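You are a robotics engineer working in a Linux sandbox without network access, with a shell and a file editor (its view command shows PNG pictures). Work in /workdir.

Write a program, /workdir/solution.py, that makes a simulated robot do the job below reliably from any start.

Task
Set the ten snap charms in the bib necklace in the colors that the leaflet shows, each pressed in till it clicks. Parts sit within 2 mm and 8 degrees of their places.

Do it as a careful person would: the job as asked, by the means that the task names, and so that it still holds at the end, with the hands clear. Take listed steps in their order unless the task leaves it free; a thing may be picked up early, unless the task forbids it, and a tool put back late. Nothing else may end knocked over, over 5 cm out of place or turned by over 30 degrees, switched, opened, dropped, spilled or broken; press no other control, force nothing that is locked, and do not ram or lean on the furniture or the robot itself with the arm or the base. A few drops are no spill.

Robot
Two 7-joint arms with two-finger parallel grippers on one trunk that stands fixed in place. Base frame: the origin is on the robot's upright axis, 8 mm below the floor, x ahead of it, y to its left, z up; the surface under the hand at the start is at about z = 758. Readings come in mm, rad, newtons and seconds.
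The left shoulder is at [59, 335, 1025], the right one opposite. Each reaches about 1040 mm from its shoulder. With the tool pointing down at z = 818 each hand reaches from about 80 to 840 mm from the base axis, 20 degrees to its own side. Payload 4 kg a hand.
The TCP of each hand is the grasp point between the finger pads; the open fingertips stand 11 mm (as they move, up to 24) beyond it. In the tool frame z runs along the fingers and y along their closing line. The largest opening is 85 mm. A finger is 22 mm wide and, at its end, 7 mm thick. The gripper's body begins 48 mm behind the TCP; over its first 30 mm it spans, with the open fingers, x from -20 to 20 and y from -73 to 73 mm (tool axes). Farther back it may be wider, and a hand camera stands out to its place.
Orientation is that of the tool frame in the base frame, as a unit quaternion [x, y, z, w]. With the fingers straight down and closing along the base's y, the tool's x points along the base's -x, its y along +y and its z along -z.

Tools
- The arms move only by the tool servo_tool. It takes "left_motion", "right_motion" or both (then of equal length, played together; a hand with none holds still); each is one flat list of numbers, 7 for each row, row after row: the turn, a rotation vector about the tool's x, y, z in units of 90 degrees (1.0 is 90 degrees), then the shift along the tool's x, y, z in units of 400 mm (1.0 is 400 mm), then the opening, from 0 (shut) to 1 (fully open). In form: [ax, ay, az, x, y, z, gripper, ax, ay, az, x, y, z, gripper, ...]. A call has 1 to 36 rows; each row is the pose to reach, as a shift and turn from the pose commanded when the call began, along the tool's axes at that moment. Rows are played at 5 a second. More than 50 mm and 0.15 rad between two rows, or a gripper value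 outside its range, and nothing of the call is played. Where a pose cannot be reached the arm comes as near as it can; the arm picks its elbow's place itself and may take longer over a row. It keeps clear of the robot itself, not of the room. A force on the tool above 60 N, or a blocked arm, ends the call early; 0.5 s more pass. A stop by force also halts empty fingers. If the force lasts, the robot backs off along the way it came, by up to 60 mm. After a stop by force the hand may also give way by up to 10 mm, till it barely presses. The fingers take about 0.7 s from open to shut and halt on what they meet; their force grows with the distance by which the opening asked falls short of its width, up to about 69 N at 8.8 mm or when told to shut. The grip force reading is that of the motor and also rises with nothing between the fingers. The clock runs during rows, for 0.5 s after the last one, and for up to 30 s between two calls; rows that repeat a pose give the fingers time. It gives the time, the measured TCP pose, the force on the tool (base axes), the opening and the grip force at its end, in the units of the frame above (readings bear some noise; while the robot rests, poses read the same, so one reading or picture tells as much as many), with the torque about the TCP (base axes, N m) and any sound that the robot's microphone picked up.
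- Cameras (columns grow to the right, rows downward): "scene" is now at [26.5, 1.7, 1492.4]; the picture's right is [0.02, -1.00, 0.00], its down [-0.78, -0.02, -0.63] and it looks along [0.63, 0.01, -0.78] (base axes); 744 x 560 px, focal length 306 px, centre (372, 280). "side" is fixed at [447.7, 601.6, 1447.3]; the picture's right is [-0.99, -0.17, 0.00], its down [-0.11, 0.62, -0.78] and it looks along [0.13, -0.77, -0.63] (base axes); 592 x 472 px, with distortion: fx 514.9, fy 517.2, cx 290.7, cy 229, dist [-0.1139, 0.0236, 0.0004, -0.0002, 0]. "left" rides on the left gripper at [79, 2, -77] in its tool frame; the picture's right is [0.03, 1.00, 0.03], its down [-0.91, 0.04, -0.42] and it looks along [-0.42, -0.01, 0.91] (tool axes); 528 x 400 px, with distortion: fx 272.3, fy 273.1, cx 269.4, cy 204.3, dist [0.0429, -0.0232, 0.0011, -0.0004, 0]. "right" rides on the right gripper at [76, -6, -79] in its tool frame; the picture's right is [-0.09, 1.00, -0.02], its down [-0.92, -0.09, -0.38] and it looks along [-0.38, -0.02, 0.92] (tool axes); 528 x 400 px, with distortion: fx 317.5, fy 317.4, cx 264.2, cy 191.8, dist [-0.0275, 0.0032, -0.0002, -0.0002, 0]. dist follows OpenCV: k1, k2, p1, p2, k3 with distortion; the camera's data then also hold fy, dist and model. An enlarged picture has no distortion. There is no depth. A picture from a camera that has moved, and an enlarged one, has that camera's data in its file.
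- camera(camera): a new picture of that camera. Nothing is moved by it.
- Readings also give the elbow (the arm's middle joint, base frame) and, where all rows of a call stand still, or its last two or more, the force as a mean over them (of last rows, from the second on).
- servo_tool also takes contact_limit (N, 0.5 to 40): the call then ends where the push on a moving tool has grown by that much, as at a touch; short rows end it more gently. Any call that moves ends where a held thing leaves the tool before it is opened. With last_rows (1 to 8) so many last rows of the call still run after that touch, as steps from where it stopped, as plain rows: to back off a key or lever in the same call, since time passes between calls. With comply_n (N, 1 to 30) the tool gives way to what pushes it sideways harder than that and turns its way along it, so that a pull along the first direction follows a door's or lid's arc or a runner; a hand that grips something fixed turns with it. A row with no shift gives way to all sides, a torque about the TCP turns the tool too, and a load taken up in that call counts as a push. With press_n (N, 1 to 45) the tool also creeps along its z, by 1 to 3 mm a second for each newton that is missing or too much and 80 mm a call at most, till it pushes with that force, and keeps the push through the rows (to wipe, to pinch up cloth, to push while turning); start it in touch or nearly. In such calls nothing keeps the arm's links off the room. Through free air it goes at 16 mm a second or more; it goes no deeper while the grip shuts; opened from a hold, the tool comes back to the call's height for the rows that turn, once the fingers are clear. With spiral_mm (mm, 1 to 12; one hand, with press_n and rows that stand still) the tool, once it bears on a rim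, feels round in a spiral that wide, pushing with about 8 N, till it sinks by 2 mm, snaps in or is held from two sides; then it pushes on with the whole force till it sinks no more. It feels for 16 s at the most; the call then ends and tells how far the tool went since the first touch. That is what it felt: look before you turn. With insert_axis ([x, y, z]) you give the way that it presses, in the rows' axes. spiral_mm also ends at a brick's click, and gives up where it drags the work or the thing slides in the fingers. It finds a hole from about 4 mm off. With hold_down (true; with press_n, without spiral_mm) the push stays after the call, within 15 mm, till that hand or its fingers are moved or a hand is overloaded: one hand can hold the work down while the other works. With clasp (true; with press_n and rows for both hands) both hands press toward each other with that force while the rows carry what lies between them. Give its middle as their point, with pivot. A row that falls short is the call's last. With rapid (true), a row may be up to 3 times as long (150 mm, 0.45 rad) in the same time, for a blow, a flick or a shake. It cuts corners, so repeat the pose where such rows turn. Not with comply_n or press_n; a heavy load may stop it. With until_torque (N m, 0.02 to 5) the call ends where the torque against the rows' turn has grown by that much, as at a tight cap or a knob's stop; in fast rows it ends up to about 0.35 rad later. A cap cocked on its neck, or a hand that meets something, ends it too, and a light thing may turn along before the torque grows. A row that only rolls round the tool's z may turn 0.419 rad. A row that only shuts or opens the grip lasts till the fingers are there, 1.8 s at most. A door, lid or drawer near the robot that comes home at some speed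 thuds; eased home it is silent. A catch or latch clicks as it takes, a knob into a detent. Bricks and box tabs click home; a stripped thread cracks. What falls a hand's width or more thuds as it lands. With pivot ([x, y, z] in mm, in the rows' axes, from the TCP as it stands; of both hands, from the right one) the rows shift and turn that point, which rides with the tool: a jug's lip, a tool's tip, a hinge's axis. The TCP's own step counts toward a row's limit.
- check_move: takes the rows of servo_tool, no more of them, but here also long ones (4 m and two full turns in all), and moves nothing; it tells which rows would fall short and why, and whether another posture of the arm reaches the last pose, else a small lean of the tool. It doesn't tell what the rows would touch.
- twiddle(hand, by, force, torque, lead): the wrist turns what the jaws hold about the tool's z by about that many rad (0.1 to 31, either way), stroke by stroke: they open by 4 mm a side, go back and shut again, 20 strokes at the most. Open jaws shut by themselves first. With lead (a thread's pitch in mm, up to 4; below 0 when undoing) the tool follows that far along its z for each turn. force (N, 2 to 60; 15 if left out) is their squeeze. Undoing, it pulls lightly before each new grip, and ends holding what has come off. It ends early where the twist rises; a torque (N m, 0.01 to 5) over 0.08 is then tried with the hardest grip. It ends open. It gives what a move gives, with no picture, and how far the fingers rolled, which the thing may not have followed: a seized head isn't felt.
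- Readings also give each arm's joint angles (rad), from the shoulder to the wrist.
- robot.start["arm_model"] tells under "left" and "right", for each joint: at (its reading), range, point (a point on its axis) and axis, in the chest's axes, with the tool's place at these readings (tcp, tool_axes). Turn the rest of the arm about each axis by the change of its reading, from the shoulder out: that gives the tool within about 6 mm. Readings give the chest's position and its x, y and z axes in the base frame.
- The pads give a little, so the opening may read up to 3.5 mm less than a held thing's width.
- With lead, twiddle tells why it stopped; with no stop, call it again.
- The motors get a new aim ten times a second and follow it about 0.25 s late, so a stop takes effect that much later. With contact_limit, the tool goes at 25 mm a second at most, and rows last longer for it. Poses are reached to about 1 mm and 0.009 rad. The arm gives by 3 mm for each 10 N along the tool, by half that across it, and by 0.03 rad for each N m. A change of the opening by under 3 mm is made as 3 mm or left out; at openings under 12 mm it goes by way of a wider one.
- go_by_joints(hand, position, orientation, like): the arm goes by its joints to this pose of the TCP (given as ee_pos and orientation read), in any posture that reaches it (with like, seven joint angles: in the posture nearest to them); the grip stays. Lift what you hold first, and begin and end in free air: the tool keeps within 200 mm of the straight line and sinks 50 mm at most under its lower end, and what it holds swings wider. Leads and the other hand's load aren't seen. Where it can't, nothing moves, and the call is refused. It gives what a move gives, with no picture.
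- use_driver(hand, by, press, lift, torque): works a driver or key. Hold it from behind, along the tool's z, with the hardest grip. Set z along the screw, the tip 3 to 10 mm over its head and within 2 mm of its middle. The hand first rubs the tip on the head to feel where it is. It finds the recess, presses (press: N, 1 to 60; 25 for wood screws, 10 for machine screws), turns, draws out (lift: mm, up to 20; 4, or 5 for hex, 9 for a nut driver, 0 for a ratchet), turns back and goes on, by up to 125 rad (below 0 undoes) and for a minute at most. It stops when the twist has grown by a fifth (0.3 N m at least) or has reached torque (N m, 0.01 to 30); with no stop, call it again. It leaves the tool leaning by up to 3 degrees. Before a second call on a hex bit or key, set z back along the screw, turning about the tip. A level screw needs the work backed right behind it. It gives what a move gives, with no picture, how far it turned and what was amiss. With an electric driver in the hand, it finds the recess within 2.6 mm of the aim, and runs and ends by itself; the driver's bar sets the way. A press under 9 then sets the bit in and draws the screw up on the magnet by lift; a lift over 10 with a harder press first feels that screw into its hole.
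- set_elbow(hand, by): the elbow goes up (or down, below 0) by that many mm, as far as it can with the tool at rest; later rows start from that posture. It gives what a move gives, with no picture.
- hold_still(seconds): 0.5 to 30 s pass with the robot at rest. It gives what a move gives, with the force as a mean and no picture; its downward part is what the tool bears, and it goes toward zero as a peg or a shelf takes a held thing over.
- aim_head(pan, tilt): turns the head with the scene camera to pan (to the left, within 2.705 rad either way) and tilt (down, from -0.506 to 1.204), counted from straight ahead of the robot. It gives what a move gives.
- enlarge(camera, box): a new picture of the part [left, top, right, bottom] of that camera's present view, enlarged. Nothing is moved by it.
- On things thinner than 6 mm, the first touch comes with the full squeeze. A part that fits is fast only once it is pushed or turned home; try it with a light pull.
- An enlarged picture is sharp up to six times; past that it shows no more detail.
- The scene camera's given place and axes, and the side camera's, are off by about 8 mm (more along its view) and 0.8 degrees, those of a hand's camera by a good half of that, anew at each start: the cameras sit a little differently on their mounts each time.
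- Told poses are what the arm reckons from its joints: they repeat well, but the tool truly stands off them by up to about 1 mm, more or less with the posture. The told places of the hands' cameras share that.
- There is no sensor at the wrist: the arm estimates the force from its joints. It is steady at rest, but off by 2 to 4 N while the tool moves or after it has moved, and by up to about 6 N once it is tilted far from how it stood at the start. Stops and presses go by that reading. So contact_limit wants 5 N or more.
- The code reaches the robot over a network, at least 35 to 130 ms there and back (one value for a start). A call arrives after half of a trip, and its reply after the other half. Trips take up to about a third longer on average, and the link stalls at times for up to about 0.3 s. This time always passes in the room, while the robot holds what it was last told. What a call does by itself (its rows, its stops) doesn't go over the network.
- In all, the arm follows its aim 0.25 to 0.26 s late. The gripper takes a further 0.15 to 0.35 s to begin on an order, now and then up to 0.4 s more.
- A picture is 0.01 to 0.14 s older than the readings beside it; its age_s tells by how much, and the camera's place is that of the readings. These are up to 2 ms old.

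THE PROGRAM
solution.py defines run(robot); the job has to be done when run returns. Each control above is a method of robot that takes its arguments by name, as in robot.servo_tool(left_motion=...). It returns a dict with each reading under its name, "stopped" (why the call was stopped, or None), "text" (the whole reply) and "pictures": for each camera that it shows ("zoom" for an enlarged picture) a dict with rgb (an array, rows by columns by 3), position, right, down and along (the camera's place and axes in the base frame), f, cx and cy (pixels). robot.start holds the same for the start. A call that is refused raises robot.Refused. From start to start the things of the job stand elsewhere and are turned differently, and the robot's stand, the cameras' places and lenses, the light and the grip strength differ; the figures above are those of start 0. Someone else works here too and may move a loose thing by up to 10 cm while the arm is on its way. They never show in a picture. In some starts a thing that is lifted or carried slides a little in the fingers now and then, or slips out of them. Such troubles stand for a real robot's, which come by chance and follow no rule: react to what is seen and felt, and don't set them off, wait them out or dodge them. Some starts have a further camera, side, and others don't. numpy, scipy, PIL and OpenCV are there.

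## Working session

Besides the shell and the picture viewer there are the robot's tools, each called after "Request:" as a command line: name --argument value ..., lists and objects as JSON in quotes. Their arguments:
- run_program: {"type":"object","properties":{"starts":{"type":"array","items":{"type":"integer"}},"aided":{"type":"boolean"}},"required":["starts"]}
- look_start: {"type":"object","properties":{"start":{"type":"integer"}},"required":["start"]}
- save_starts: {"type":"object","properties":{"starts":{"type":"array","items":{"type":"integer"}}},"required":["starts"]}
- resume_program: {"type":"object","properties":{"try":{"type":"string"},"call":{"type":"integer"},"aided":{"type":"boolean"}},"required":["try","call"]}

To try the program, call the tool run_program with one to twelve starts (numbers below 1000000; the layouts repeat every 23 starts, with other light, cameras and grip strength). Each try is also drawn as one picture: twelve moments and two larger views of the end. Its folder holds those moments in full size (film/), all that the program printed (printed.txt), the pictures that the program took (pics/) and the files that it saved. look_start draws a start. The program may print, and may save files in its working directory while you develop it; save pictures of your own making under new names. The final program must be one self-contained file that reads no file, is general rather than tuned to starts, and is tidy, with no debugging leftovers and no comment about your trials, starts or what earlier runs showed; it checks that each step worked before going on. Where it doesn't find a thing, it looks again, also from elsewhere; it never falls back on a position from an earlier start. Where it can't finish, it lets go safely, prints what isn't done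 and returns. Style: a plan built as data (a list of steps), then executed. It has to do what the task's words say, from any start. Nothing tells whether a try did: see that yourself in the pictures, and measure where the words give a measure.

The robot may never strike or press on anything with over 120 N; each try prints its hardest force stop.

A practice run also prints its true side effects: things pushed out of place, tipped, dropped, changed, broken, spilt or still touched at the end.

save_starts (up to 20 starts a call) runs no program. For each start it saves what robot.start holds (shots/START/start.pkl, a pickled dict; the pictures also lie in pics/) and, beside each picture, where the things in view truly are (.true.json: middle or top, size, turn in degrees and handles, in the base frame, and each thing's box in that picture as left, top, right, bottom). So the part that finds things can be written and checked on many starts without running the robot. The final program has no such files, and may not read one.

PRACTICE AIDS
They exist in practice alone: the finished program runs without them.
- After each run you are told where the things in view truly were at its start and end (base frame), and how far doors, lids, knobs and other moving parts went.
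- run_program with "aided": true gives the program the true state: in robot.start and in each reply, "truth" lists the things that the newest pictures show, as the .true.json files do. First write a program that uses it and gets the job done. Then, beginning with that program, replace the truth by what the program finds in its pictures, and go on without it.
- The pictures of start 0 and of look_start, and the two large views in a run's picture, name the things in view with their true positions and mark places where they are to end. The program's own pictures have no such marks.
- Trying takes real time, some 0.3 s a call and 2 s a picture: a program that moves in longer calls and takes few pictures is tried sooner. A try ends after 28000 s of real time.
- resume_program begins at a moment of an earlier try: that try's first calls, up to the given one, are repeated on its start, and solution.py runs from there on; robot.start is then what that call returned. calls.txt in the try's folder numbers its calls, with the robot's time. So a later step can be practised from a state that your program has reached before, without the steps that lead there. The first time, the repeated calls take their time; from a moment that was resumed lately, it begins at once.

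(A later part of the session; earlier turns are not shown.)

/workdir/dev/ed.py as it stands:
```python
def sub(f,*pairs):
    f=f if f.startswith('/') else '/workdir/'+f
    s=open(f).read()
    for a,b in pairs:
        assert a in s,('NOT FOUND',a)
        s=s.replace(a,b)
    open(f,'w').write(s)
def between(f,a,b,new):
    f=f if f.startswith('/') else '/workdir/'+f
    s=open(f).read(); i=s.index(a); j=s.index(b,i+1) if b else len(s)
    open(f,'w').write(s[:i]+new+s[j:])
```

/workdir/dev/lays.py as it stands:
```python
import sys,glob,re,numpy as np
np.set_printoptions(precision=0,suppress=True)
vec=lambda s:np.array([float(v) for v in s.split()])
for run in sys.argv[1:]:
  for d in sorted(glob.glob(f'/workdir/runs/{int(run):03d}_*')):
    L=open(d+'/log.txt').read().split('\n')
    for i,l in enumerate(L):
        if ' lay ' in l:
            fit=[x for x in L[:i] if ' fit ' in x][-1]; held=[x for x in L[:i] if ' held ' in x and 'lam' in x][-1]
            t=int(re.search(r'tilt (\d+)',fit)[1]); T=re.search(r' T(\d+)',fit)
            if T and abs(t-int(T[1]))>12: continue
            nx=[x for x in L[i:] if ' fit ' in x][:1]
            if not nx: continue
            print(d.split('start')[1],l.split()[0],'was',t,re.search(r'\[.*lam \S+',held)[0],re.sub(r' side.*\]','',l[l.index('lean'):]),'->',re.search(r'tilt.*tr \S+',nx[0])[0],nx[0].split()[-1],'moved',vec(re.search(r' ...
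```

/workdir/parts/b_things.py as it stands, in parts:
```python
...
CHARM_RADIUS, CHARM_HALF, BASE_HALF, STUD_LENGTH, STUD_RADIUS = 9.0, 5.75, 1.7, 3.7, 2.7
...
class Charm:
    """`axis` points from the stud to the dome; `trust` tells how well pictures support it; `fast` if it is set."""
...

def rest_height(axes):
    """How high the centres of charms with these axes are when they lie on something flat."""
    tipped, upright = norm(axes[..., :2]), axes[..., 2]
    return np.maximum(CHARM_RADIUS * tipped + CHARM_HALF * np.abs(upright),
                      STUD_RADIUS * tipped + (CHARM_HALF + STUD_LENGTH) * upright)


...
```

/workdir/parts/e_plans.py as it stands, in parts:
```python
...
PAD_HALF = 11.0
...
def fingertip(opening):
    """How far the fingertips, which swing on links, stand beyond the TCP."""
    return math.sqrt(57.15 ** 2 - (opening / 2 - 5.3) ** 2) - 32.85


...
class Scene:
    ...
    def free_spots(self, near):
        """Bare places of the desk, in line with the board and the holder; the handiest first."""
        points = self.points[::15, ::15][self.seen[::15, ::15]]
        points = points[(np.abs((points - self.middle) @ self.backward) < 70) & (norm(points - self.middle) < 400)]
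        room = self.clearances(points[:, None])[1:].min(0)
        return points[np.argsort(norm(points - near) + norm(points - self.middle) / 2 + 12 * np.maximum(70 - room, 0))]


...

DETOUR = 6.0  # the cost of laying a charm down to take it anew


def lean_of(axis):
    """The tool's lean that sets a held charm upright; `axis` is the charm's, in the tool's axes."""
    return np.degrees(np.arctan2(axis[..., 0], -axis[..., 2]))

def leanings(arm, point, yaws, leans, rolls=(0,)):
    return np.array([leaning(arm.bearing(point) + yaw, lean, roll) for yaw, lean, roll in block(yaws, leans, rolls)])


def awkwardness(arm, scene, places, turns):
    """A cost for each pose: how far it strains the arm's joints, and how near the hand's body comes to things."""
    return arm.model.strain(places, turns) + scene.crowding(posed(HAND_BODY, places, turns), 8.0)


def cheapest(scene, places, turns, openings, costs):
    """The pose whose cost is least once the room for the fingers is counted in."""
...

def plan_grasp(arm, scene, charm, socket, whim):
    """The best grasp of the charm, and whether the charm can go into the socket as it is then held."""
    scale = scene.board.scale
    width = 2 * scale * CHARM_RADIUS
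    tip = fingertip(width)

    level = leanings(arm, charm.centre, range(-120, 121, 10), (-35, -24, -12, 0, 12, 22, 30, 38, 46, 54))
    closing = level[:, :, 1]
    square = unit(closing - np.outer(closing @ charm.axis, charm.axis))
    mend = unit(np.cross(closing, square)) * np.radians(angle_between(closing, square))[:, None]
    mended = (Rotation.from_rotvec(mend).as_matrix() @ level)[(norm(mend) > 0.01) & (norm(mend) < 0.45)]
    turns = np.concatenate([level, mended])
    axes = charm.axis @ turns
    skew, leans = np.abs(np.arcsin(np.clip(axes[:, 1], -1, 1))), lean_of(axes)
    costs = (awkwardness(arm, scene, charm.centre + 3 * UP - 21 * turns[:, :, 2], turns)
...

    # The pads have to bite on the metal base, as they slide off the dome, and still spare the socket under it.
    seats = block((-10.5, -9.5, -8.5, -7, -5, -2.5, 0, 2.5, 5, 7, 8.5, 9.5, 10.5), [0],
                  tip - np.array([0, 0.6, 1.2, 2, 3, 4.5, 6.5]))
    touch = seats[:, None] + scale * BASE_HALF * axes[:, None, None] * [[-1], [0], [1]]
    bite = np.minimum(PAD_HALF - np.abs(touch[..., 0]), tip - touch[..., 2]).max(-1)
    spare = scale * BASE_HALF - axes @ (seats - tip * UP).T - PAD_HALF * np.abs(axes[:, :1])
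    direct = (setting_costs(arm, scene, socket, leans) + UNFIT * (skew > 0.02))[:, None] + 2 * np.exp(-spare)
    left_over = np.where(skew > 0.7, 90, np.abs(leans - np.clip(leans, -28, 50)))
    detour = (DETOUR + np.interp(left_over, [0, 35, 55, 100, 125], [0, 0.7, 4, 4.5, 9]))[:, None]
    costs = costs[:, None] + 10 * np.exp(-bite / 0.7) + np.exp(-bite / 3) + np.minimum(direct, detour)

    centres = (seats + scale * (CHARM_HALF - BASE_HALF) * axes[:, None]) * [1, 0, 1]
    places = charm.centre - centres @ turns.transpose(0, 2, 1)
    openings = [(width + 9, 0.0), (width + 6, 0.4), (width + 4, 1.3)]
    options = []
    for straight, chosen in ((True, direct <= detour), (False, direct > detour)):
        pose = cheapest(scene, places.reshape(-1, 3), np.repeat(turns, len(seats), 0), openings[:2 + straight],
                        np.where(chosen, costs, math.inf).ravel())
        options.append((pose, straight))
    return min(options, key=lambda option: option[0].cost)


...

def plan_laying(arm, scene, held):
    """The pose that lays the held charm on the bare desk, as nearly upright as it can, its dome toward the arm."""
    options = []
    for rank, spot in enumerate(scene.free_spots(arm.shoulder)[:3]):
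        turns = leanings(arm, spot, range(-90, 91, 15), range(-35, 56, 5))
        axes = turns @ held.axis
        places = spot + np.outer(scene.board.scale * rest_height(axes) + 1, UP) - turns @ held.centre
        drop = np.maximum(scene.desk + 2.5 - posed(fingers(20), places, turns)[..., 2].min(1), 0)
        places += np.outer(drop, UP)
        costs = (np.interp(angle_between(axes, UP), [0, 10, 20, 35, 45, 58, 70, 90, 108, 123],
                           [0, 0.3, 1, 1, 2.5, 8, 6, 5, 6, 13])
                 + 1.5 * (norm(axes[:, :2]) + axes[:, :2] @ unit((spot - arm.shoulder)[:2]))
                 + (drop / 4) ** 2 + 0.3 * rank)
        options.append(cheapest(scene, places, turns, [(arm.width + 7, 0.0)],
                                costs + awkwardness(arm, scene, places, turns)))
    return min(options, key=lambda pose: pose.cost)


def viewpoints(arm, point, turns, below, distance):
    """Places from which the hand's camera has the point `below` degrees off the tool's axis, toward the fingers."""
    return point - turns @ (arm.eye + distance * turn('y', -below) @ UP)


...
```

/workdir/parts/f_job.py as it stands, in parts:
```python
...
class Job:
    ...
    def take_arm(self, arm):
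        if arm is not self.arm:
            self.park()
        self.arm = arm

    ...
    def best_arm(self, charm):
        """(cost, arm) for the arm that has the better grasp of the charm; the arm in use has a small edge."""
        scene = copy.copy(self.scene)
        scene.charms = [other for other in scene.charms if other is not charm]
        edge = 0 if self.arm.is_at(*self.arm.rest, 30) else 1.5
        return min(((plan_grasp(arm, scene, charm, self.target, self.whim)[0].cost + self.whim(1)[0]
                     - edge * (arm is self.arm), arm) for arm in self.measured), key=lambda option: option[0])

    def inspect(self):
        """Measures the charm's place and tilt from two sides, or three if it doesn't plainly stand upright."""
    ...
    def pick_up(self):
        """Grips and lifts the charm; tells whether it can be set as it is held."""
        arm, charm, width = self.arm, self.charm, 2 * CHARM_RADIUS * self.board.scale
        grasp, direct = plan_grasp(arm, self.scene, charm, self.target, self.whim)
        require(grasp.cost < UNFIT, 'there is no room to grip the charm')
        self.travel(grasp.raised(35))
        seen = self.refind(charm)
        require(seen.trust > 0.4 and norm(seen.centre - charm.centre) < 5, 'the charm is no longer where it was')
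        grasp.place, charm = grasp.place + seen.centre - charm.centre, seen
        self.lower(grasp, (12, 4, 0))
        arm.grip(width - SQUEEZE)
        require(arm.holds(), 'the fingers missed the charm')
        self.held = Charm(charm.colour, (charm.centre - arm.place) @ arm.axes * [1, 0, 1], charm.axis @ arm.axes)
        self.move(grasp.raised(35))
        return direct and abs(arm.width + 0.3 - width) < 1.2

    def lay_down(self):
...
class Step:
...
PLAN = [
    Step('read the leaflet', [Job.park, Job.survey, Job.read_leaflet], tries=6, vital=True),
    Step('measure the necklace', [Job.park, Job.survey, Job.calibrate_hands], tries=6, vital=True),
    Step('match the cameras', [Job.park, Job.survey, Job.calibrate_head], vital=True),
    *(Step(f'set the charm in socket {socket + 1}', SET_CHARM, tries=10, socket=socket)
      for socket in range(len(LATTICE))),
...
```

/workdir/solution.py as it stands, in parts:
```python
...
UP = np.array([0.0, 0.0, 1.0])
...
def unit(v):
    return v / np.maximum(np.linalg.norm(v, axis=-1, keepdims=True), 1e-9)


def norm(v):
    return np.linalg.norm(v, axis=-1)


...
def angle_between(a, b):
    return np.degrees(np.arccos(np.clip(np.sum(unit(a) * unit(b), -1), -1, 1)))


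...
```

```bash
cd /workdir && cat parts/d_charms.py | sed -n 1,330p; cat dev/ed.py dev/mk.sh
```

```text
# ---------------------------------------------------------------- the charms

def colour_layers(picture, wood, pixels_per_mm, keep_out=None):
    """For each family of colours, how surely each pixel belongs to it and isn't desk."""
    shade = shades(blur(picture.rgb, max(0.7, 0.2 * pixels_per_mm)))
    foreign = ramp(unlike_desk(shade, wood, 30 * pixels_per_mm, keep_out), 2.5, 5)
    return {family: share * foreign for family, share in family_shares(shade).items()}, shade


def edge_layer(shade, per_mm):
    """For each pixel, how clear an edge there is, as a vector at twice the angle of the edge."""
    smooth = blur(shade * [1, 1, 0.15], 0.15 * per_mm)
    slope = cv2.Sobel(smooth, -1, 0, 1) - 1j * cv2.Sobel(smooth, -1, 1, 0)
    power = cv2.dilate(np.sum(np.abs(slope) ** 2, -1), np.ones((int(0.8 * per_mm) | 1,) * 2, np.uint8))
    doubled = np.sum(slope ** 2, -1) / (power + 2 * np.median(power) + (0.1 / per_mm) ** 2)
    return np.float32(np.stack([doubled.real, doubled.imag], -1))


def outlines(picture, centres, axes, scale):
    """For charms with these centres and axes, in pixels: the coloured cap's outline and the visible metal rim."""
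    view = unit(picture.place - centres)
    facing = np.sum(view * axes, -1, keepdims=True)
    front = unit(view - facing * axes + 1e-6 * picture.axes[:, 0])
    half_turn = np.linspace(-1, 1, 21) * math.pi / 2
    cos, sin = np.cos(half_turn), np.sin(half_turn)
    foot = np.column_stack([cos, sin, np.ones_like(cos)]) * CAP_PROFILE[0, [0, 0, 1]]
    outward = np.stack([-facing * cos, 0 * facing - sin], -1)
    normal = np.stack([norm(outward), cos * np.sqrt(np.maximum(1 - facing ** 2, 0))], -1)
    rings = CAP_PROFILE[1:][(normal @ CAP_PROFILE[1:].T).argmax(-1)]
    dome = np.concatenate([unit(outward) * rings[..., :1], rings[..., 1:]], -1)
    arc = np.linspace(-1, 1, 37) * np.where(facing < 0, math.pi, (1 - facing ** 8) * math.pi / 2.5)
    rim = np.stack([CHARM_RADIUS * np.cos(arc), CHARM_RADIUS * np.sin(arc), 0 * arc - CHARM_HALF], -1)
    frames = scale * np.stack([front, np.cross(axes, front), axes], 1)
    cap, rim = (picture.pixel(centres[:, None] + local @ frames)
                for local in (np.concatenate([np.broadcast_to(foot, dome.shape), dome], 1), rim))
    return np.stack([cap, (cap + np.roll(cap, -1, 1)) / 2], 2).reshape(len(centres), -1, 2), rim


class Sight:
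    """A close picture of a charm, as evidence of where its coloured cap and its edges are."""

    def __init__(self, picture, near, colour, wood, scale):
        self.picture, self.scale = picture, scale
        self.per_mm = picture.per_mm(near)
        pixels = np.moveaxis(np.indices(picture.raw.shape[:2])[::-1], 0, -1)
        self.layers, self.shade = colour_layers(picture, wood, self.per_mm,
                                                keep_out=norm(pixels - picture.pixel(near)) < 16 * self.per_mm)
        glare = ramp(picture.raw.max(-1), 215, 240) * ramp(norm(self.shade[..., :2]), 0.16, 0.11)
        self.expected = (self.layers.get(family_of(colour), 0) + np.maximum(sum(self.layers.values()), glare)) / 2
        self.edges = edge_layer(self.shade, self.per_mm)
        self.believe(self.expected, 0.9)

    def believe(self, layer, softness):
        self.layer = layer
        self.evidence = Evidence((2 * layer - 1) / self.per_mm ** 2)
        sigma = softness * self.per_mm
        self.ridges = blur(self.edges, sigma) * math.hypot(1, sigma / math.hypot(0.9, 0.15 * self.per_mm))

    def edginess(self, lines):
        """For each line, how many mm of it run along an edge."""
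        steps = np.diff(lines, axis=1) @ [1, 1j] + 1e-9
        ridge = cv2.remap(self.ridges, np.float32(lines[:, 1:] + lines[:, :-1]) / 2, None, cv2.INTER_LINEAR) @ [1, -1j]
        return np.sum((ridge * steps ** 2).real / np.abs(steps), 1) / self.per_mm

    def score(self, centres, axes):
        cap, rim = outlines(self.picture, centres, axes, self.scale)
        return self.evidence.inside(cap) + 2 * self.edginess(cap) + 2.5 * self.edginess(rim)

    def depth_inside(self, centre, axis):
        """For each pixel, how many mm it lies inside the cap's outline (below 0: outside)."""
        mask = np.zeros(self.layer.shape, np.uint8)
        cap, _ = outlines(self.picture, centre[None], axis[None], self.scale)
        cv2.fillPoly(mask, np.round(cap).astype(np.int32), 1)
        inner, outer = (np.minimum(cv2.distanceTransform(part, cv2.DIST_L2, 3), 999) for part in (mask, 1 - mask))
        return (inner - outer) / self.per_mm

    def learn(self, centre, axis):
        """Tells cap from surroundings anew, by the shades that each has in this very picture."""
        depth = self.depth_inside(centre, axis)
        cap, around = (depth > 0.3) & (blur(self.expected, self.per_mm) > 0.2), (depth < -0.7) & (depth > -6)
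        layer = self.expected
        if cap.sum() > 15 * self.per_mm ** 2 and around.any():
            cells = np.array([100, 100, 12])
            index = np.clip((self.shade - [-0.6, -0.6, 3.5]) / [0.015, 0.012, 0.3], 0, cells - 1).astype(int)
            index = np.ravel_multi_index(np.moveaxis(index, -1, 0), cells)
            counts = [np.bincount(index[part], minlength=cells.prod()).reshape(cells) / part.sum()
                      for part in (cap, around)]
            on, off = (gaussian_filter(count, 0.8) + gaussian_filter(count, (3, 3, 1.5)) for count in counts)
            layer = (on / (on + off + 1e-6)).astype(np.float32).ravel()[index]
        self.believe(layer, 0.3)

    def agreement(self, centre, axis):
        """How much there is, and could be, of the cap's colour inside its outline and of edges along the lines."""
        depth, lines = self.depth_inside(centre, axis), outlines(self.picture, centre[None], axis[None], self.scale)
        union = (depth > 0).sum() + self.layer[(depth <= 0) & (depth > -4)].sum()
        length = sum(norm(np.diff(line, axis=1)).sum() for line in lines)
        return np.array([[self.layer[depth > 0].sum(), sum(self.edginess(line)[0] for line in lines)],
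                         [union + 1, length / self.per_mm]])

    def refind(self, charm):
        """The charm, shifted across the line of sight to where this picture has it."""
        across = np.linalg.svd((charm.centre - self.picture.place)[None])[2][1:]

        def score(x):
            return self.score(charm.centre + x @ across, np.tile(charm.axis, (len(x), 1))) - 0.1 * np.sum(x ** 2, 1)

        shifts, _ = climb(score, np.vstack([[0, 0], 4 * circle(6)]), [1.5, 1.5], 16)
        self.learn(charm.centre + shifts[0] @ across, charm.axis)
        centre = charm.centre + climb(score, shifts[:1], [0.5, 0.5], 12)[0][0] @ across
        return Charm(charm.colour, centre, charm.axis, trust_from(self.agreement(centre, charm.axis)))


def trust_from(agreement):
    return float(np.minimum(agreement[0] / agreement[1], 1) @ [0.35, 0.65])


def fit_charm(sights, near, reach, board, holder):
    """The charm within `reach` of a place that best explains all the sights, each of which may be off by a little."""
    def own_centres(x):
        return [x[..., :3] + x[..., 6 + 2 * k:8 + 2 * k] @ sight.picture.axes[:, :2].T
                for k, sight in enumerate(sights)]

    def afloat(centres, axes):
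        return centres[:, 2] - floor_under(centres, board, holder) - board.scale * rest_height(axes)

    def score(x):
        axes = unit(x[:, 3:6])
        steady = odds / (1 + ((angle_between(axes, UP)[:, None] - STEADY_TILTS) / 8) ** 2)
        return (sum(sight.score(centres, axes) for sight, centres in zip(sights, own_centres(x)))
                + steady.max(1) + 60 / (1 + (afloat(x[:, :3], axes) / 3.5) ** 4)
                - 0.1 * norm(x[:, :2] - near[:2]) ** 2 - 8 * np.sum(x[:, 6:] ** 2, 1))

    sights = [copy.copy(sight) for sight in sights]
    odds = 30 + np.array([20, 0, 0, 0]) / len(sights) ** 2
    places, poses = grid(near, reach, 3).reshape(-1, 3), []
    for tilt in STEADY_TILTS:
        for yaw in range(0, 360, 30 if tilt % 180 else 360):
            axes = np.tile(turn('z', yaw) @ turn('y', tilt) @ UP, (len(places), 1))
            x = np.hstack([places - np.outer(afloat(places, axes), UP), axes, np.zeros((len(axes), 2 * len(sights)))])
            poses.append(x[score(x).argmax()])
    steps = np.array([1.0] * 3 + [0.12] * 3 + [0.5] * 2 * len(sights))
    for softness in (0.9, 0.35):
        for sight in sights:
            sight.believe(sight.expected, softness)
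        poses, _ = climb(score, poses, steps * softness, 7)
    for sight, centre in zip(sights, own_centres(poses[0])):
        sight.learn(centre, unit(poses[0, 3:6]))
    pose = climb(score, poses[:8], steps / 3, 15)[0][0]
    centres, axis = own_centres(pose), unit(pose[3:6])
    trust = trust_from(sum(sight.agreement(centre, axis) for sight, centre in zip(sights, centres)))
    caps = [sight.depth_inside(centre, axis) > 0 for sight, centre in zip(sights, centres)]
    family = max(sights[0].layers, key=lambda key: sum(s.layers[key][cap].sum() for s, cap in zip(sights, caps)))
    axis = next((steady for steady in (UP, -UP) if angle_between(axis, steady) < 12), axis)
    centre = np.mean(centres, axis=0)
    lit = grid(centre + board.scale * (axis + 6 * UP), 2, 0.5)
    shade = np.median([sight.picture.sample(lit, sight.shade)[0] for sight in sights], axis=(0, 1, 2))
    return Charm(name_colour(shade, family), centre, axis, trust)


def patches(mask, smallest):
    """The pixels (column, row) of each connected patch."""
    count, labels, stats, _ = cv2.connectedComponentsWithStats(mask.astype(np.uint8))
    for k in range(1, count):
        left, top, width, height, area = stats[k]
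        if area >= smallest:
            yield np.argwhere(labels[top:top + height, left:left + width] == k)[:, ::-1] + [left, top]


def likely_spots(picture, wood, board, holder):
    """(colour, place) of each small patch of a charm's colour, then of bare metal. Touching ones are taken apart."""
    rise = board.scale * (STUD_LENGTH + CHARM_HALF)
    rough = picture.per_mm(picture.on_level(picture.size / 2, board.desk))
    layers, shade = colour_layers(picture, wood, rough)
    masks = [(family[0], morph(layer > 0.5, cv2.MORPH_OPEN, max(3, 2 * rough)), 15) for family, layer in layers.items()]
    masks.append((None, morph(norm(shade[..., :2]) < 0.1, cv2.MORPH_OPEN, 9 * rough), 100))

    def place(pixel):
        points = picture.on_level(pixel, board.desk + rise + np.arange(25.0, -1, -1)[:, None])
        return points[np.argmax(points[:, 2] - rise < floor_under(points, board, holder) + 0.5)]

    for colour, mask, smallest in masks:
        for patch in sorted(patches(mask, smallest * rough ** 2), key=len, reverse=True):
            per_mm = board.scale * picture.per_mm(place(patch.mean(0)))
            count = max(1, round(len(patch) / per_mm ** 2 / 225))
            if count <= 3 and per_mm > 0.6 and picture.shows(patch, 2).all():
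                lengthwise = patch @ np.linalg.eigh(np.cov(patch.T))[1][:, 1]
                for pixels in np.array_split(patch[np.argsort(lengthwise)], count):
                    yield colour, place(pixels.mean(0))


def spot_charms(picture, wood, scene, known):
    """The charms in a picture of the desk, besides the known ones."""
    board, found = scene.board, []
    for colour, place in likely_spots(picture, wood, board, scene.holder):
        if scene.beside_clutter(place[None])[0] > -12 and not any(charm.covers(place, 6) for charm in known):
            sight = Sight(picture.around(place, 32), place, colour, wood, board.scale)
            found.append(fit_charm([sight], place, 9, board, scene.holder))
    charms = []
    for charm in sorted(found, key=lambda charm: -charm.trust):
        if charm.trust > 0.45 and not any(other.covers(charm.centre, 13) for other in known + charms):
            charms.append(charm)
    return charms


# ---------------------------------------------------------------- the leaflet

def dots_on_dark(picture, across):
    """Which pixels have a charm's colour inside a dark grey panel; `across` is a dot's largest size."""
    rgb = blur(picture.rgb, across / 25)
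    shade = shades(rgb)
    dark = (norm(shade[..., :2]) < 0.1) & (rgb.mean(-1) < 0.5 * np.percentile(rgb.mean(-1), 98))
    panel = morph(morph(dark, cv2.MORPH_CLOSE, 2 * across), cv2.MORPH_ERODE, across / 2)
    return [share * panel for share in family_shares(shade).values()], shade


def panel_places(picture):
    """Pixels where dots of all the colours stand together on a dark ground, the likeliest first."""
    across = picture.f / 50
    together = np.min([blur(layer, 1.2 * across) for layer in dots_on_dark(picture, across)[0]], axis=0)
    peaks = (together > 0.002) & (together == cv2.dilate(together, np.ones((int(4 * across),) * 2, np.uint8)))
    return sorted(np.argwhere(peaks)[:, ::-1], key=lambda pixel: -together[pixel[1], pixel[0]])


def read_panel(picture):
    """The colours, in the order of LATTICE, of a printed triangle of ten dots; None if none is in view."""
    across = picture.f / 50
    layers, shade = dots_on_dark(picture, across)
    dots = [patch for layer in layers
            for patch in patches(morph(layer > 0.5, cv2.MORPH_OPEN, across / 5), (across / 4) ** 2)
            if len(patch) < across ** 2]
    if len(dots) < len(LATTICE):
        return None
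    middles = np.array([dot.mean(0) for dot in dots])
    weights = (LATTICE + UP) @ np.linalg.inv((LATTICE + UP)[[0, ROWS[0] - 1, -1]])
    for centre in sorted(middles, key=lambda middle: norm(middle - picture.size / 2)):
        group = np.argsort(norm(middles - centre))[:len(LATTICE)]
        corners = max(itertools.combinations(middles[group], 3), key=lambda three: cv2.contourArea(np.float32(three)))
        *top, apex = sorted(corners, key=lambda corner: corner[1])
        top.sort(key=lambda corner: corner[0])
        gaps = norm((weights @ [*top, apex])[:, None] - middles[group])
        nodes, chosen = linear_sum_assignment(gaps)
        if gaps[nodes, chosen].max() < 0.08 * norm(top[1] - top[0]):
            return [name_colour(np.median(shade[dots[k][:, 1], dots[k][:, 0]], axis=0)) for k in group[chosen]]
    return None
def sub(f,*pairs):
    f=f if f.startswith('/') else '/workdir/'+f
    s=open(f).read()
    for a,b in pairs:
        assert a in s,('NOT FOUND',a)
        s=s.replace(a,b)
    open(f,'w').write(s)
def between(f,a,b,new):
    f=f if f.startswith('/') else '/workdir/'+f
    s=open(f).read(); i=s.index(a); j=s.index(b,i+1) if b else len(s)
    open(f,'w').write(s[:i]+new+s[j:])
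#!/bin/bash
cd /workdir
if [ "$1" = clean ]; then cat parts/*.py > solution.py; else cat parts/*.py dev/trace.py > solution.py; fi
python -m py_compile solution.py && wc -l solution.py; python -m pyflakes solution.py 2>/dev/null | head; cat parts/*.py | awk 'length>120{print "LONG", NR, length}'
```

```bash
cd /workdir && cp -r parts dev/parts_v2 && python - <<'E'
import sys; sys.path.insert(0,'dev')
from ed import *
sub('parts/b_things.py',('''def rest_height(axes):
    """How high the centres of charms with these axes are when they lie on something flat."""
    tipped, upright = norm(axes[..., :2]), axes[..., 2]
''','''def rest_height(upright):
    """How high a charm's centre is when it lies on something flat; `upright` is the cosine of its tilt."""
    tipped = np.sqrt(np.maximum(1 - upright ** 2, 0))
'''))
sub('parts/d_charms.py',('rest_height(axes)','rest_height(axes[:, 2])'))
sub('parts/e_plans.py',('''DETOUR = 6.0  # the cost of laying a charm down to take it anew
''','''DETOUR = 6.0  # the cost of laying a charm down to take it anew
# Tilts at which a charm is let go, and the work then left: it rights itself, stays on its side or rolls onto its dome.
WORK_LEFT = [0, 20, 38, 48, 62, 80, 86, 90, 97], [0, 1, 1, 2.5, 12, 12, 9, 9, 24]
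GRASPING_LEANS = (-44, -38, -32, -22, -11, 0, 12, 22, 30, 38, 46, 52, 57)
LAYING_LEANS = range(-45, 61, 3)
'''),
('''def plan_grasp(''','''def squared(axes):
    """The axes of charms, in the tool's axes, once the jaws have shut on their rims or on their ends."""
    return unit(axes * np.where(np.abs(axes[..., 1:2]) < 0.65, [1, 0, 1], [0, 1, 0]))


def release(scale, centres, axes, ups):
    """The TCP's height over the desk for letting go of held charms, and a cost for how they will come to lie."""
    tilts = angle_between(axes, ups)
    resting = scale * rest_height(np.cos(np.radians(tilts))) - np.einsum('...k,...k', centres, ups)
    drop = np.maximum(2 + PAD_HALF * np.abs(ups[..., 0]) - fingertip(20) * ups[..., 2] - resting, 0)
    return resting + drop, np.interp(tilts, *WORK_LEFT) + (drop / np.interp(tilts, [45, 80], [7, 2.5])) ** 2


def laying_turns(arm, scene, spot):
    """The tool's axes that come into question for laying a charm on the spot, and their costs."""
    turns = leanings(arm, spot, range(-105, 106, 21), LAYING_LEANS)
    return turns, awkwardness(arm, scene, spot + 10 * UP - 24 * turns[:, :, 2], turns)


def detour_costs(arm, scene, centres, axes):
    """What it would cost to lay charms that are held so on the desk, and to go on from there."""
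    turns, costs = laying_turns(arm, scene, scene.free_spots(arm.shoulder)[0])
    _, outcomes = release(scene.board.scale, centres[..., None, :], axes[..., None, :], turns[:len(LAYING_LEANS), 2])
    return DETOUR + (outcomes + costs.reshape(-1, len(LAYING_LEANS)).min(0)).min(-1)


def plan_grasp('''),
('(-35, -24, -12, 0, 12, 22, 30, 38, 46, 54)','GRASPING_LEANS'),
('''    left_over = np.where(skew > 0.7, 90, np.abs(leans - np.clip(leans, -28, 50)))
    detour = (DETOUR + np.interp(left_over, [0, 35, 55, 100, 125], [0, 0.7, 4, 4.5, 9]))[:, None]
''','''    centres = (seats + scale * (CHARM_HALF - BASE_HALF) * axes[:, None]) * [1, 0, 1]
    detour = detour_costs(arm, scene, centres, squared(axes)[:, None])
'''),
('''
    centres = (seats + scale * (CHARM_HALF - BASE_HALF) * axes[:, None]) * [1, 0, 1]
    places = charm''','''
    places = charm'''))
between('parts/e_plans.py','def plan_laying','def viewpoints','''def plan_laying(arm, scene, held):
    """The pose that lays the held charm on the bare desk, as nearly upright as it can, its dome toward the arm."""
    options = []
    for rank, spot in enumerate(scene.free_spots(arm.shoulder)[:3]):
        turns, costs = laying_turns(arm, scene, spot)
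        heights, outcomes = release(scene.board.scale, held.centre, held.axis, turns[:, 2])
        tipped = (turns @ held.axis)[:, :2]
        costs += outcomes + 0.3 * rank + norm(tipped) + tipped @ unit((spot - arm.shoulder)[:2])
        options.append(cheapest(scene, spot + np.outer(heights, UP) - turns @ held.centre, turns,
                                [(arm.width + 7, 0.0)], costs))
    return min(options, key=lambda pose: pose.cost)


''')
sub('parts/f_job.py',('''        self.held = Charm(charm.colour, (charm.centre - arm.place) @ arm.axes * [1, 0, 1], charm.axis @ arm.axes)
''','''        self.held = Charm(charm.colour, (charm.centre - arm.place) @ arm.axes * [1, 0, 1],
                          squared(charm.axis @ arm.axes))
'''))
E
grep -n "rest_height" parts/*.py dev/t_*.py
cat > dev/exp8.py <<'E'

# experiment: release tilts
def _exp(job):
    global WORK_LEFT, setting_costs
    setting_costs = lambda arm, scene, socket, leans: 0 * leans + 100
    rng = np.random.default_rng(int(job.board.centre[0] * 100))
    for k in range(12):
        job.inspect()
        tilt = angle_between(job.charm.axis, UP)
        target = 88 if tilt > 150 else rng.choice([55, 62, 68, 74, 80, 84, 87, 93, 96]) if tilt > 60 else rng.choice([62, 70, 78, 84, 88, 88, 90])
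        WORK_LEFT = [target - 20, target, target + 20], [20, 0, 20]
        job.pick_up()
        job.lay_down()
    job.inspect()
PLAN[3:] = [Step('exp', [Job.park, Job.survey, Job.choose_charm, lambda j: j.take_arm(j.best_arm(j.charm)[1]), _exp], tries=2, socket=0)]
E
cat parts/*.py dev/exp8.py dev/trace.py > solution.py; python -m pyflakes solution.py
```

```text
parts/b_things.py:87:def rest_height(upright):
parts/d_charms.py:126:        return centres[:, 2] - floor_under(centres, board, holder) - board.scale * rest_height(axes[:, 2])
parts/e_plans.py:166:    resting = scale * rest_height(np.cos(np.radians(tilts))) - np.einsum('...k,...k', centres, ups)
python3.13: No module named pyflakes
```

Request:
run_program --starts '[0,1,5,6,7,8]' --aided true

```text
start 0: the program ran to its end; ended at 246 s after 143 calls; force stops 0; side effects: none; picture: runs/024_start0/film.png
truly, at the start (base frame, mm): necklace board middle [593.0, -128.0, 770.0], turned 61.0 degrees; snap charm middle [607.0, 83.0, 780.0], turned -94.0 degrees; snap charm middle [684.0, 163.0, 765.0], turned -30.0 degrees; snap charm middle [670.0, 204.0, 765.0], turned 166.0 degrees; snap charm middle [755.0, 75.0, 765.0], turned -29.0 degrees; snap charm middle [667.0, 63.0, 778.0], turned 138.0 degrees; snap charm middle [569.0, 86.0, 780.0], turned -94.0 degrees; snap charm middle [697.0, 93.0, 778.0], turned -9.0 degrees; snap charm middle [727.0, 168.0, 765.0], turned -172.0 degrees; snap charm middle [727.0, 37.0, 765.0], turned 38.0 degrees; snap charm middle [644.0, 97.0, 778.0], turned 14.0 degrees; leaflet middle [832.0, -280.0, 953.0], turned -100.0 degrees; charm holder middle [646.0, 100.0, 767.0], turned -94.0 degrees; label printer print button middle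 [868.0, -89.0, 846.0], slid to -0.0 (shut 0.0, open 2.0); label printer power button middle [878.0, -22.0, 846.0], slid to -0.0 (shut 0.0, open 2.0)
truly, at the end (base frame, mm): necklace board middle [593.0, -128.0, 770.0], turned 61.0 degrees; snap charm middle [580.0, 275.0, 765.0], turned -81.0 degrees; snap charm middle [684.0, 163.0, 765.0], turned -30.0 degrees; snap charm middle [670.0, 204.0, 765.0], turned 166.0 degrees; snap charm middle [629.0, -292.0, 767.0], turned 13.0 degrees; snap charm middle [664.0, 60.0, 778.0], turned 137.0 degrees; snap charm middle [567.0, 85.0, 780.0], turned -96.0 degrees; snap charm middle [694.0, 88.0, 778.0], turned -11.0 degrees; snap charm middle [727.0, 168.0, 765.0], turned -172.0 degrees; snap charm middle [727.0, 37.0, 765.0], turned 38.0 degrees; snap charm middle [642.0, 94.0, 778.0], turned 13.0 degrees; bracelet sleeve middle [561.0, -632.0, 764.0], turned -98.0 degrees; sold stamp middle [520.0, -737.0, 794.0], turned -98.0 degrees; leaflet middle [832.0, -280.0, 953.0], turned -100.0 degrees; ink pad middle [649.0, -751.0, 764.0], turned 175.0 degrees; impulse sealer jaw middle [836.0, -616.0, 907.0], turned to -0.0 degrees (shut 0.0, open 24.0)
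truly, parts that move: label printer print button slides from 0 (shut) to 2 (open) mm: -0 at the start, -0 to -0 on the way, -0 at the end; label printer power button slides from 0 (shut) to 2 (open) mm: -0 at the start, -0 to -0 on the way, -0 at the end; label printer lid turns from 0 (shut) to 100 (open) degrees: -0 at the start, -0 to -0 on the way, -0 at the end; seal embosser handle turns from 0 (shut) to 18 (open) degrees: -0 at the start, -0 to -0 on the way, -0 at the end; code scanner power button slides from 0 (shut) to 2 (open) mm: -0 at the start, -0 to -0 on the way, -0 at the end; impulse sealer jaw turns from 0 (shut) to 24 (open) degrees: -0 at the start, -0 to -0 on the way, -0 at the end
Not done: exp (no charm is where one was seen)

start 1: the program ran to its end; ended at 284 s after 177 calls; force stops 0; side effects: none; picture: runs/024_start1/film.png
truly, at the start (base frame, mm): necklace board middle [554.0, -118.0, 761.0], turned -84.0 degrees; snap charm middle [631.0, 99.0, 770.0], turned -87.0 degrees; snap charm middle [656.0, 234.0, 755.0], turned -10.0 degrees; snap charm middle [675.0, 84.0, 768.0], turned -27.0 degrees; snap charm middle [637.0, 192.0, 755.0], turned -13.0 degrees; snap charm middle [531.0, 106.0, 768.0], turned -162.0 degrees; snap charm middle [499.0, 72.0, 768.0], turned 61.0 degrees; snap charm middle [506.0, 131.0, 770.0], turned -87.0 degrees; snap charm middle [590.0, 176.0, 755.0], turned -106.0 degrees; snap charm middle [547.0, 134.0, 770.0], turned -87.0 degrees; snap charm middle [643.0, 61.0, 755.0], turned 175.0 degrees; order slip middle [552.0, 467.0, 748.0], turned -91.0 degrees; hang tag middle [676.0, 444.0, 748.0], turned -86.0 degrees; eyelet press lever middle [826.0, 540.0,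 1002.0], turned to -0.0 degrees (shut 0.0, open 50.0); flower brooch middle [549.0, 577.0, 752.0], turned 179.0 degrees; gift box lid middle [679.0, 569.0, 774.0], turned -178.0 degrees
truly, at the end (base frame, mm): necklace board middle [554.0, -118.0, 761.0], turned -84.0 degrees; snap charm middle [582.0, 329.0, 757.0], turned 32.0 degrees; snap charm middle [656.0, 234.0, 755.0], turned -10.0 degrees; snap charm middle [675.0, 84.0, 768.0], turned -27.0 degrees; snap charm middle [427.0, -306.0, 755.0], turned -143.0 degrees; snap charm middle [531.0, 106.0, 768.0], turned -162.0 degrees; snap charm middle [499.0, 72.0, 768.0], turned 61.0 degrees; snap charm middle [506.0, 131.0, 770.0], turned -87.0 degrees; snap charm middle [590.0, 176.0, 755.0], turned -106.0 degrees; snap charm middle [547.0, 134.0, 770.0], turned -87.0 degrees; snap charm middle [643.0, 61.0, 755.0], turned 175.0 degrees; leaflet middle [796.0, -244.0, 942.0], turned -93.0 degrees; bracelet sleeve middle [575.0, -624.0, 754.0], turned -91.0 degrees; order slip middle [552.0, 467.0, 748.0], turned -91.0 degrees; flower brooch middle [549.0, 577.0, 752.0], turned 179.0 degrees; sold stamp middle [546.0, -734.0, 783.0], turned -91.0 degrees
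truly, parts that move: eyelet press lever turns from 0 (shut) to 50 (open) degrees: -0 at the start, -0 to -0 on the way, -0 at the end; label printer print button slides from 0 (shut) to 2 (open) mm: -0 at the start, -0 to -0 on the way, -0 at the end; label printer power button slides from 0 (shut) to 2 (open) mm: -0 at the start, -0 to -0 on the way, -0 at the end; seal embosser handle turns from 0 (shut) to 18 (open) degrees: -0 at the start, -0 to -0 on the way, -0 at the end; label printer lid turns from 0 (shut) to 100 (open) degrees: -0 at the start, -0 to -0 on the way, -0 at the end
Not done: exp (no charm is where one was seen)

start 5: the program ran to its end; ended at 377 s after 218 calls; force stops 0; side effects: none; picture: runs/024_start5/film.png
truly, at the start (base frame, mm): necklace board middle [612.0, -220.0, 770.0], turned -91.0 degrees; snap charm middle [663.0, 27.0, 777.0], turned -166.0 degrees; snap charm middle [582.0, 47.0, 777.0], turned 167.0 degrees; snap charm middle [547.0, 93.0, 777.0], turned -117.0 degrees; snap charm middle [588.0, 138.0, 765.0], turned 92.0 degrees; snap charm middle [658.0, 123.0, 765.0], turned 160.0 degrees; snap charm middle [548.0, 39.0, 778.0], turned -104.0 degrees; snap charm middle [718.0, -40.0, 765.0], turned -174.0 degrees; snap charm middle [705.0, -10.0, 777.0], turned 51.0 degrees; snap charm middle [696.0, 133.0, 765.0], turned 105.0 degrees; snap charm middle [716.0, 45.0, 777.0], turned 85.0 degrees; charm holder middle [624.0, 40.0, 766.0], turned -104.0 degrees; order slip middle [585.0, 370.0, 758.0], turned -91.0 degrees; hang tag middle [710.0, 347.0, 758.0], turned -86.0 degrees; code scanner power button middle [913.0, 72.0, 1022.0], slid to -0.0 (shut 0.0, open 2.0); leaflet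 middle [837.0, -339.0, 952.0], turned -91.0 degrees
truly, at the end (base frame, mm): necklace board middle [612.0, -220.0, 770.0], turned -91.0 degrees; snap charm middle [564.0, -551.0, 767.0], turned 111.0 degrees; snap charm middle [582.0, 47.0, 777.0], turned 167.0 degrees; snap charm middle [547.0, 93.0, 777.0], turned -117.0 degrees; snap charm middle [557.0, 145.0, 765.0], turned -118.0 degrees; snap charm middle [658.0, 123.0, 765.0], turned 160.0 degrees; snap charm middle [548.0, 39.0, 778.0], turned -104.0 degrees; snap charm middle [718.0, -40.0, 765.0], turned -174.0 degrees; snap charm middle [705.0, -10.0, 777.0], turned 51.0 degrees; snap charm middle [696.0, 133.0, 765.0], turned 105.0 degrees; snap charm middle [716.0, 45.0, 777.0], turned 85.0 degrees; charm holder middle [624.0, 40.0, 766.0], turned -104.0 degrees; hang tag middle [710.0, 347.0, 758.0], turned -86.0 degrees; order slip middle [585.0, 370.0, 758.0], turned -91.0 degrees; seal embosser handle middle [885.0, 253.0, 847.0], turned to -0.0 degrees (shut 0.0, open 18.0); code scanner middle [888.0, 72.0, 889.0], turned -91.0 degrees
truly, parts that move: code scanner power button slides from 0 (shut) to 2 (open) mm: -0 at the start, -0 to -0 on the way, -0 at the end; label printer print button slides from 0 (shut) to 2 (open) mm: -0 at the start, -0 to -0 on the way, -0 at the end; label printer power button slides from 0 (shut) to 2 (open) mm: -0 at the start, -0 to -0 on the way, -0 at the end; label printer lid turns from 0 (shut) to 100 (open) degrees: -0 at the start, -0 to -0 on the way, -0 at the end; seal embosser handle turns from 0 (shut) to 18 (open) degrees: -0 at the start, -0 to -0 on the way, -0 at the end
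Not done: exp (no charm is where one was seen)

start 6: the program ran to its end; ended at 318 s after 188 calls; force stops 0; side effects: none; picture: runs/024_start6/film.png
truly, at the start (base frame, mm): necklace board middle [590.0, -76.0, 760.0], turned -68.0 degrees; snap charm middle [577.0, 125.0, 766.0], turned -82.0 degrees; snap charm middle [575.0, 217.0, 754.0], turned -141.0 degrees; snap charm middle [672.0, 275.0, 754.0], turned -179.0 degrees; snap charm middle [535.0, 161.0, 766.0], turned -82.0 degrees; snap charm middle [633.0, 118.0, 766.0], turned -149.0 degrees; snap charm middle [538.0, 83.0, 754.0], turned 179.0 degrees; snap charm middle [546.0, 263.0, 754.0], turned -38.0 degrees; snap charm middle [614.0, 254.0, 754.0], turned 12.0 degrees; snap charm middle [703.0, 159.0, 766.0], turned 40.0 degrees; snap charm middle [611.0, 153.0, 766.0], turned -45.0 degrees; order slip middle [520.0, 492.0, 747.0], turned -82.0 degrees; hang tag middle [647.0, 490.0, 747.0], turned -77.0 degrees; flower brooch middle [499.0, 600.0, 751.0], turned -172.0 degrees; gift box lid middle [629.0, 614.0, 774.0], turned -169.0 degrees; gift box middle [629.0, 614.0, 762.0], turned -169.0 degrees
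truly, at the end (base frame, mm): necklace board middle [590.0, -76.0, 760.0], turned -68.0 degrees; snap charm middle [403.0, -138.0, 756.0], turned 102.0 degrees; snap charm middle [575.0, 217.0, 754.0], turned -141.0 degrees; snap charm middle [672.0, 275.0, 754.0], turned -179.0 degrees; snap charm middle [433.0, -330.0, 754.0], turned -20.0 degrees; snap charm middle [633.0, 119.0, 766.0], turned -149.0 degrees; snap charm middle [538.0, 83.0, 754.0], turned 179.0 degrees; snap charm middle [546.0, 263.0, 754.0], turned -38.0 degrees; snap charm middle [614.0, 254.0, 754.0], turned 12.0 degrees; snap charm middle [703.0, 159.0, 766.0], turned 40.0 degrees; snap charm middle [611.0, 153.0, 766.0], turned -45.0 degrees; leaflet middle [888.0, -165.0, 941.0], turned -82.0 degrees; order slip middle [520.0, 492.0, 747.0], turned -82.0 degrees; bracelet sleeve middle [726.0, -580.0, 753.0], turned -82.0 degrees; flower brooch middle [499.0, 600.0, 751.0], turned -172.0 degrees; hang tag middle [647.0, 490.0, 747.0], turned -77.0 degrees
truly, parts that move: label printer print button slides from 0 (shut) to 2 (open) mm: -0 at the start, -0 to -0 on the way, -0 at the end; label printer power button slides from 0 (shut) to 2 (open) mm: -0 at the start, -0 to -0 on the way, -0 at the end; label printer lid turns from 0 (shut) to 100 (open) degrees: -0 at the start, -0 to -0 on the way, -0 at the end
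Not done: exp (no charm is where one was seen)

start 7: the program ran to its end; ended at 216 s after 127 calls; force stops 0; side effects: none; picture: runs/024_start7/film.png
truly, at the start (base frame, mm): necklace board middle [648.0, -171.0, 769.0], turned -101.0 degrees; snap charm middle [622.0, 13.0, 777.0], turned 116.0 degrees; snap charm middle [598.0, -27.0, 763.0], turned -24.0 degrees; snap charm middle [588.0, 124.0, 763.0], turned -104.0 degrees; snap charm middle [704.0, 160.0, 763.0], turned -125.0 degrees; snap charm middle [586.0, 8.0, 777.0], turned -24.0 degrees; snap charm middle [603.0, 38.0, 776.0], turned 24.0 degrees; snap charm middle [671.0, 6.0, 776.0], turned -166.0 degrees; snap charm middle [639.0, 88.0, 763.0], turned 9.0 degrees; snap charm middle [762.0, 30.0, 763.0], turned 2.0 degrees; snap charm middle [761.0, 67.0, 763.0], turned 10.0 degrees; charm holder middle [654.0, 38.0, 764.0], turned -81.0 degrees; order slip middle [566.0, 378.0, 755.0], turned -82.0 degrees
truly, at the end (base frame, mm): 
truly, parts that move: label printer print button slides from 0 (shut) to 2 (open) mm: -0 at the start, -0 to -0 on the way, -0 at the end; label printer power button slides from 0 (shut) to 2 (open) mm: -0 at the start, -0 to -0 on the way, -0 at the end; label printer lid turns from 0 (shut) to 100 (open) degrees: -0 at the start, -0 to -0 on the way, -0 at the end; seal embosser handle turns from 0 (shut) to 18 (open) degrees: -0 at the start, -0 to -0 on the way, -0 at the end
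Not done: exp (no charm is where one was seen)

start 8: the program ran to its end; ended at 477 s after 267 calls; force stops 0; side effects: none; picture: runs/024_start8/film.png
truly, at the start (base frame, mm): necklace board middle [591.0, 37.0, 771.0], turned 96.0 degrees; snap charm middle [610.0, 206.0, 777.0], turned 91.0 degrees; snap charm middle [555.0, 169.0, 777.0], turned -125.0 degrees; snap charm middle [488.0, 212.0, 777.0], turned -72.0 degrees; snap charm middle [630.0, 313.0, 765.0], turned 56.0 degrees; snap charm middle [643.0, 237.0, 776.0], turned 171.0 degrees; snap charm middle [501.0, 171.0, 777.0], turned -72.0 degrees; snap charm middle [663.0, 205.0, 776.0], turned 72.0 degrees; snap charm middle [566.0, 285.0, 765.0], turned 76.0 degrees; snap charm middle [553.0, 337.0, 765.0], turned -135.0 degrees; snap charm middle [574.0, 194.0, 777.0], turned -72.0 degrees; charm holder middle [567.0, 215.0, 765.0], turned -72.0 degrees; order slip middle [489.0, 569.0, 757.0], turned -82.0 degrees; code scanner power button middle [862.0, 330.0, 1021.0], slid to -0.0 (shut 0.0, open 2.0); hang tag middle [616.0, 567.0, 757.0], turned -77.0 degrees; seal embosser handle middle [805.0, 504.0, 843.0], turned to -0.0 degrees (shut 0.0, open 18.0)
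truly, at the end (base frame, mm): 
truly, parts that move: code scanner power button slides from 0 (shut) to 2 (open) mm: -0 at the start, -0 to -0 on the way, -0 at the end; seal embosser handle turns from 0 (shut) to 18 (open) degrees: -0 at the start, -0 to -0 on the way, -0 at the end; label printer print button slides from 0 (shut) to 2 (open) mm: -0 at the start, -0 to -0 on the way, -0 at the end; label printer power button slides from 0 (shut) to 2 (open) mm: -0 at the start, -0 to -0 on the way, -0 at the end; label printer lid turns from 0 (shut) to 100 (open) degrees: -0 at the start, -0 to -0 on the way, -0 at the end
Not done: exp (no charm is where one was seen)
```

```bash
cd /workdir && python dev/lays.py 24 | cut -c1-150; grep -h "SETBACK\|STOP\|HEARD" runs/024*/log.txt | cut -c1-140
```

```text
0 67 was 0 [-3.5 -0.  21.2] lam 57 lean -27 yaw -111 tilt 84 -> tilt 180 az -180 tr 0.79 T180 moved [ -1.   8. -41.]
0 90 was 180 [-0.6 -0.  26.5] lam 148 lean 60 yaw 36 tilt 88 -> tilt 180 az -180 tr 0.81 T180 moved [ 31.  14. -33.]
0 128 was 0 [-7.4  0.  22.4] lam 52 lean -36 yaw 111 tilt 88 -> tilt 180 az -180 tr 0.07 T90 moved [  0. -21. -38.]
1 80 was 0 [-1.4 -0.  21. ] lam 57 lean -33 yaw -111 tilt 90 -> tilt 90 az -123 tr 0.95 T90 moved [-18.  39. -34.]
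1 103 was 90 [-8.9 -0.  17.5] lam -69 lean -6 yaw -48 tilt 63 -> tilt 133 az 86 tr 0.08 T90 moved [  4.  20. -33.]
1 142 was 0 [-4.2 -0.  20.5] lam 57 lean -33 yaw 82 tilt 90 -> tilt 0 az 0 tr 0.95 T0 moved [ -5. -23. -33.]
1 163 was 0 [-6.2 -0.  19.6] lam 52 lean -18 yaw 82 tilt 70 -> tilt 180 az -180 tr 0.06 T0 moved [ 17. -16. -40.]
5 68 was 0 [-6.8 -0.  21. ] lam 52 lean -18 yaw 96 tilt 70 -> tilt 0 az 0 tr 0.60 T90 moved [ -4.  20. -38.]
5 110 was 0 [-5.9  0.  21.3] lam 57 lean -21 yaw 96 tilt 78 -> tilt 0 az 0 tr 0.77 T0 moved [  5.  14. -37.]
5 131 was 0 [-6.   0.  20.3] lam 52 lean -18 yaw 96 tilt 70 -> tilt 0 az 0 tr 0.90 T0 moved [ -1.   2. -37.]
5 150 was 0 [-3.7  0.  20.8] lam 57 lean -27 yaw -114 tilt 84 -> tilt 180 az -180 tr 0.10 T90 moved [ -9.   5. -39.]
5 183 was 0 [-4.9  0.  20. ] lam 52 lean -18 yaw -121 tilt 70 -> tilt 180 az -180 tr 0.86 T180 moved [ -1.  -5. -41.]
5 205 was 180 [-0.6  0.  27.3] lam 148 lean 60 yaw -79 tilt 88 -> tilt 180 az -180 tr 0.08 T180 moved [ -1. -11. -31.]
6 86 was 0 [-4.  -0.  21.5] lam 57 lean -33 yaw -99 tilt 90 -> tilt 90 az -102 tr 0.85 T90 moved [  2.  12. -35.]
6 111 was 90 [11.6 -0.  17.6] lam 52 lean -3 yaw 111 tilt 55 -> tilt 180 az -180 tr 0.05 T90 moved [ -2.  11. -40.]
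6 148 was 0 [-3.4  0.  21. ] lam 57 lean -30 yaw -99 tilt 87 -> tilt 30 az 46 tr 0.57 T0 moved [  2. -21. -36.]
6 173 was 0 [-4.2  0.  21.3] lam 57 lean -33 yaw -99 tilt 90 -> tilt 180 az -180 tr 0.05 T180 moved [ -0.  18. -39.]
7 70 was 0 [-0.2 -0.  19.5] lam -32 lean 51 yaw 61 tilt 83 -> tilt 0 az 0 tr 0.80 T0 moved [-14.  -8. -28.]
7 108 was 0 [-3.4  0.  20.9] lam 57 lean -27 yaw -116 tilt 84 -> tilt 180 az -180 tr 0.63 0.63 moved [ -4. -13. -39.]
8 72 was 0 [-1.8  0.  20. ] lam 46 lean -42 yaw 110 tilt 88 -> tilt 180 az -180 tr 0.87 0.87 moved [ -7. -12. -36.]
8 96 was 180 [ 2.  -0.  26.5] lam 142 lean 54 yaw -79 tilt 88 -> tilt 180 az -180 tr 0.86 T180 moved [  5. -20. -34.]
8 137 was 0 [-1.3  0.  21.3] lam 52 lean -36 yaw 110 tilt 88 -> tilt 0 az 0 tr 0.85 0.85 moved [  9.   9. -34.]
8 155 was 0 [-3.2 -0.  20.9] lam 57 lean -33 yaw 110 tilt 90 -> tilt 0 az 0 tr 0.98 0.98 moved [-10.   7. -34.]
8 177 was 0 [ 5.7 -0.  18.7] lam -44 lean 18 yaw -58 tilt 62 -> tilt 180 az -180 tr 0.67 0.67 moved [ 20.   8. -39.]
8 198 was 180 [ 0.3  0.  26.2] lam 148 lean 60 yaw -79 tilt 88 -> tilt 180 az -180 tr 0.87 0.87 moved [  0. -34. -31.]
8 225 was 180 [ 3.5  0.  25.9] lam 136 lean 48 yaw -79 tilt 88 -> tilt 180 az -180 tr 0.85 0.85 moved [  3. -34. -36.]
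8 251 was 180 [ 3.4 -0.  26.1] lam 136 lean 48 yaw -79 tilt 88 -> tilt 180 az -180 tr 0.05 0.05 moved [  5. -15. -34.]
 106   184 SETBACK the charm is no longer where it was
 143   246 SETBACK no charm is where one was seen
 118   185 SETBACK no charm is where one was seen
 177   284 SETBACK no charm is where one was seen
 166   284 SETBACK no charm is where one was seen
 218   377 SETBACK no charm is where one was seen
 124   203 SETBACK no charm is where one was seen
 188   318 SETBACK no charm is where one was seen
  86   146 SETBACK the charm is no longer where it was
 127   216 SETBACK no charm is where one was seen
 115   200 SETBACK the charm is no longer where it was
 267   477 SETBACK no charm is where one was seen
```

```bash
cd /workdir && python - <<'E'
import sys; sys.path.insert(0,'dev')
from ed import *
sub('parts/e_plans.py',('''        options.append(cheapest(scene, spot + np.outer(heights, UP) - turns @ held.centre, turns,
                                [(arm.width + 7, 0.0)], costs))
''','''        places = spot + np.outer(heights, UP) - turns @ held.centre * [1, 1, 0]
        options.append(cheapest(scene, places, turns, [(arm.width + 7, 0.0)], costs))
'''))
sub('dev/exp8.py',('range(12)','range(16)'))
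E
cat parts/*.py dev/exp8.py dev/trace.py > solution.py
```

```text
(no output)
```

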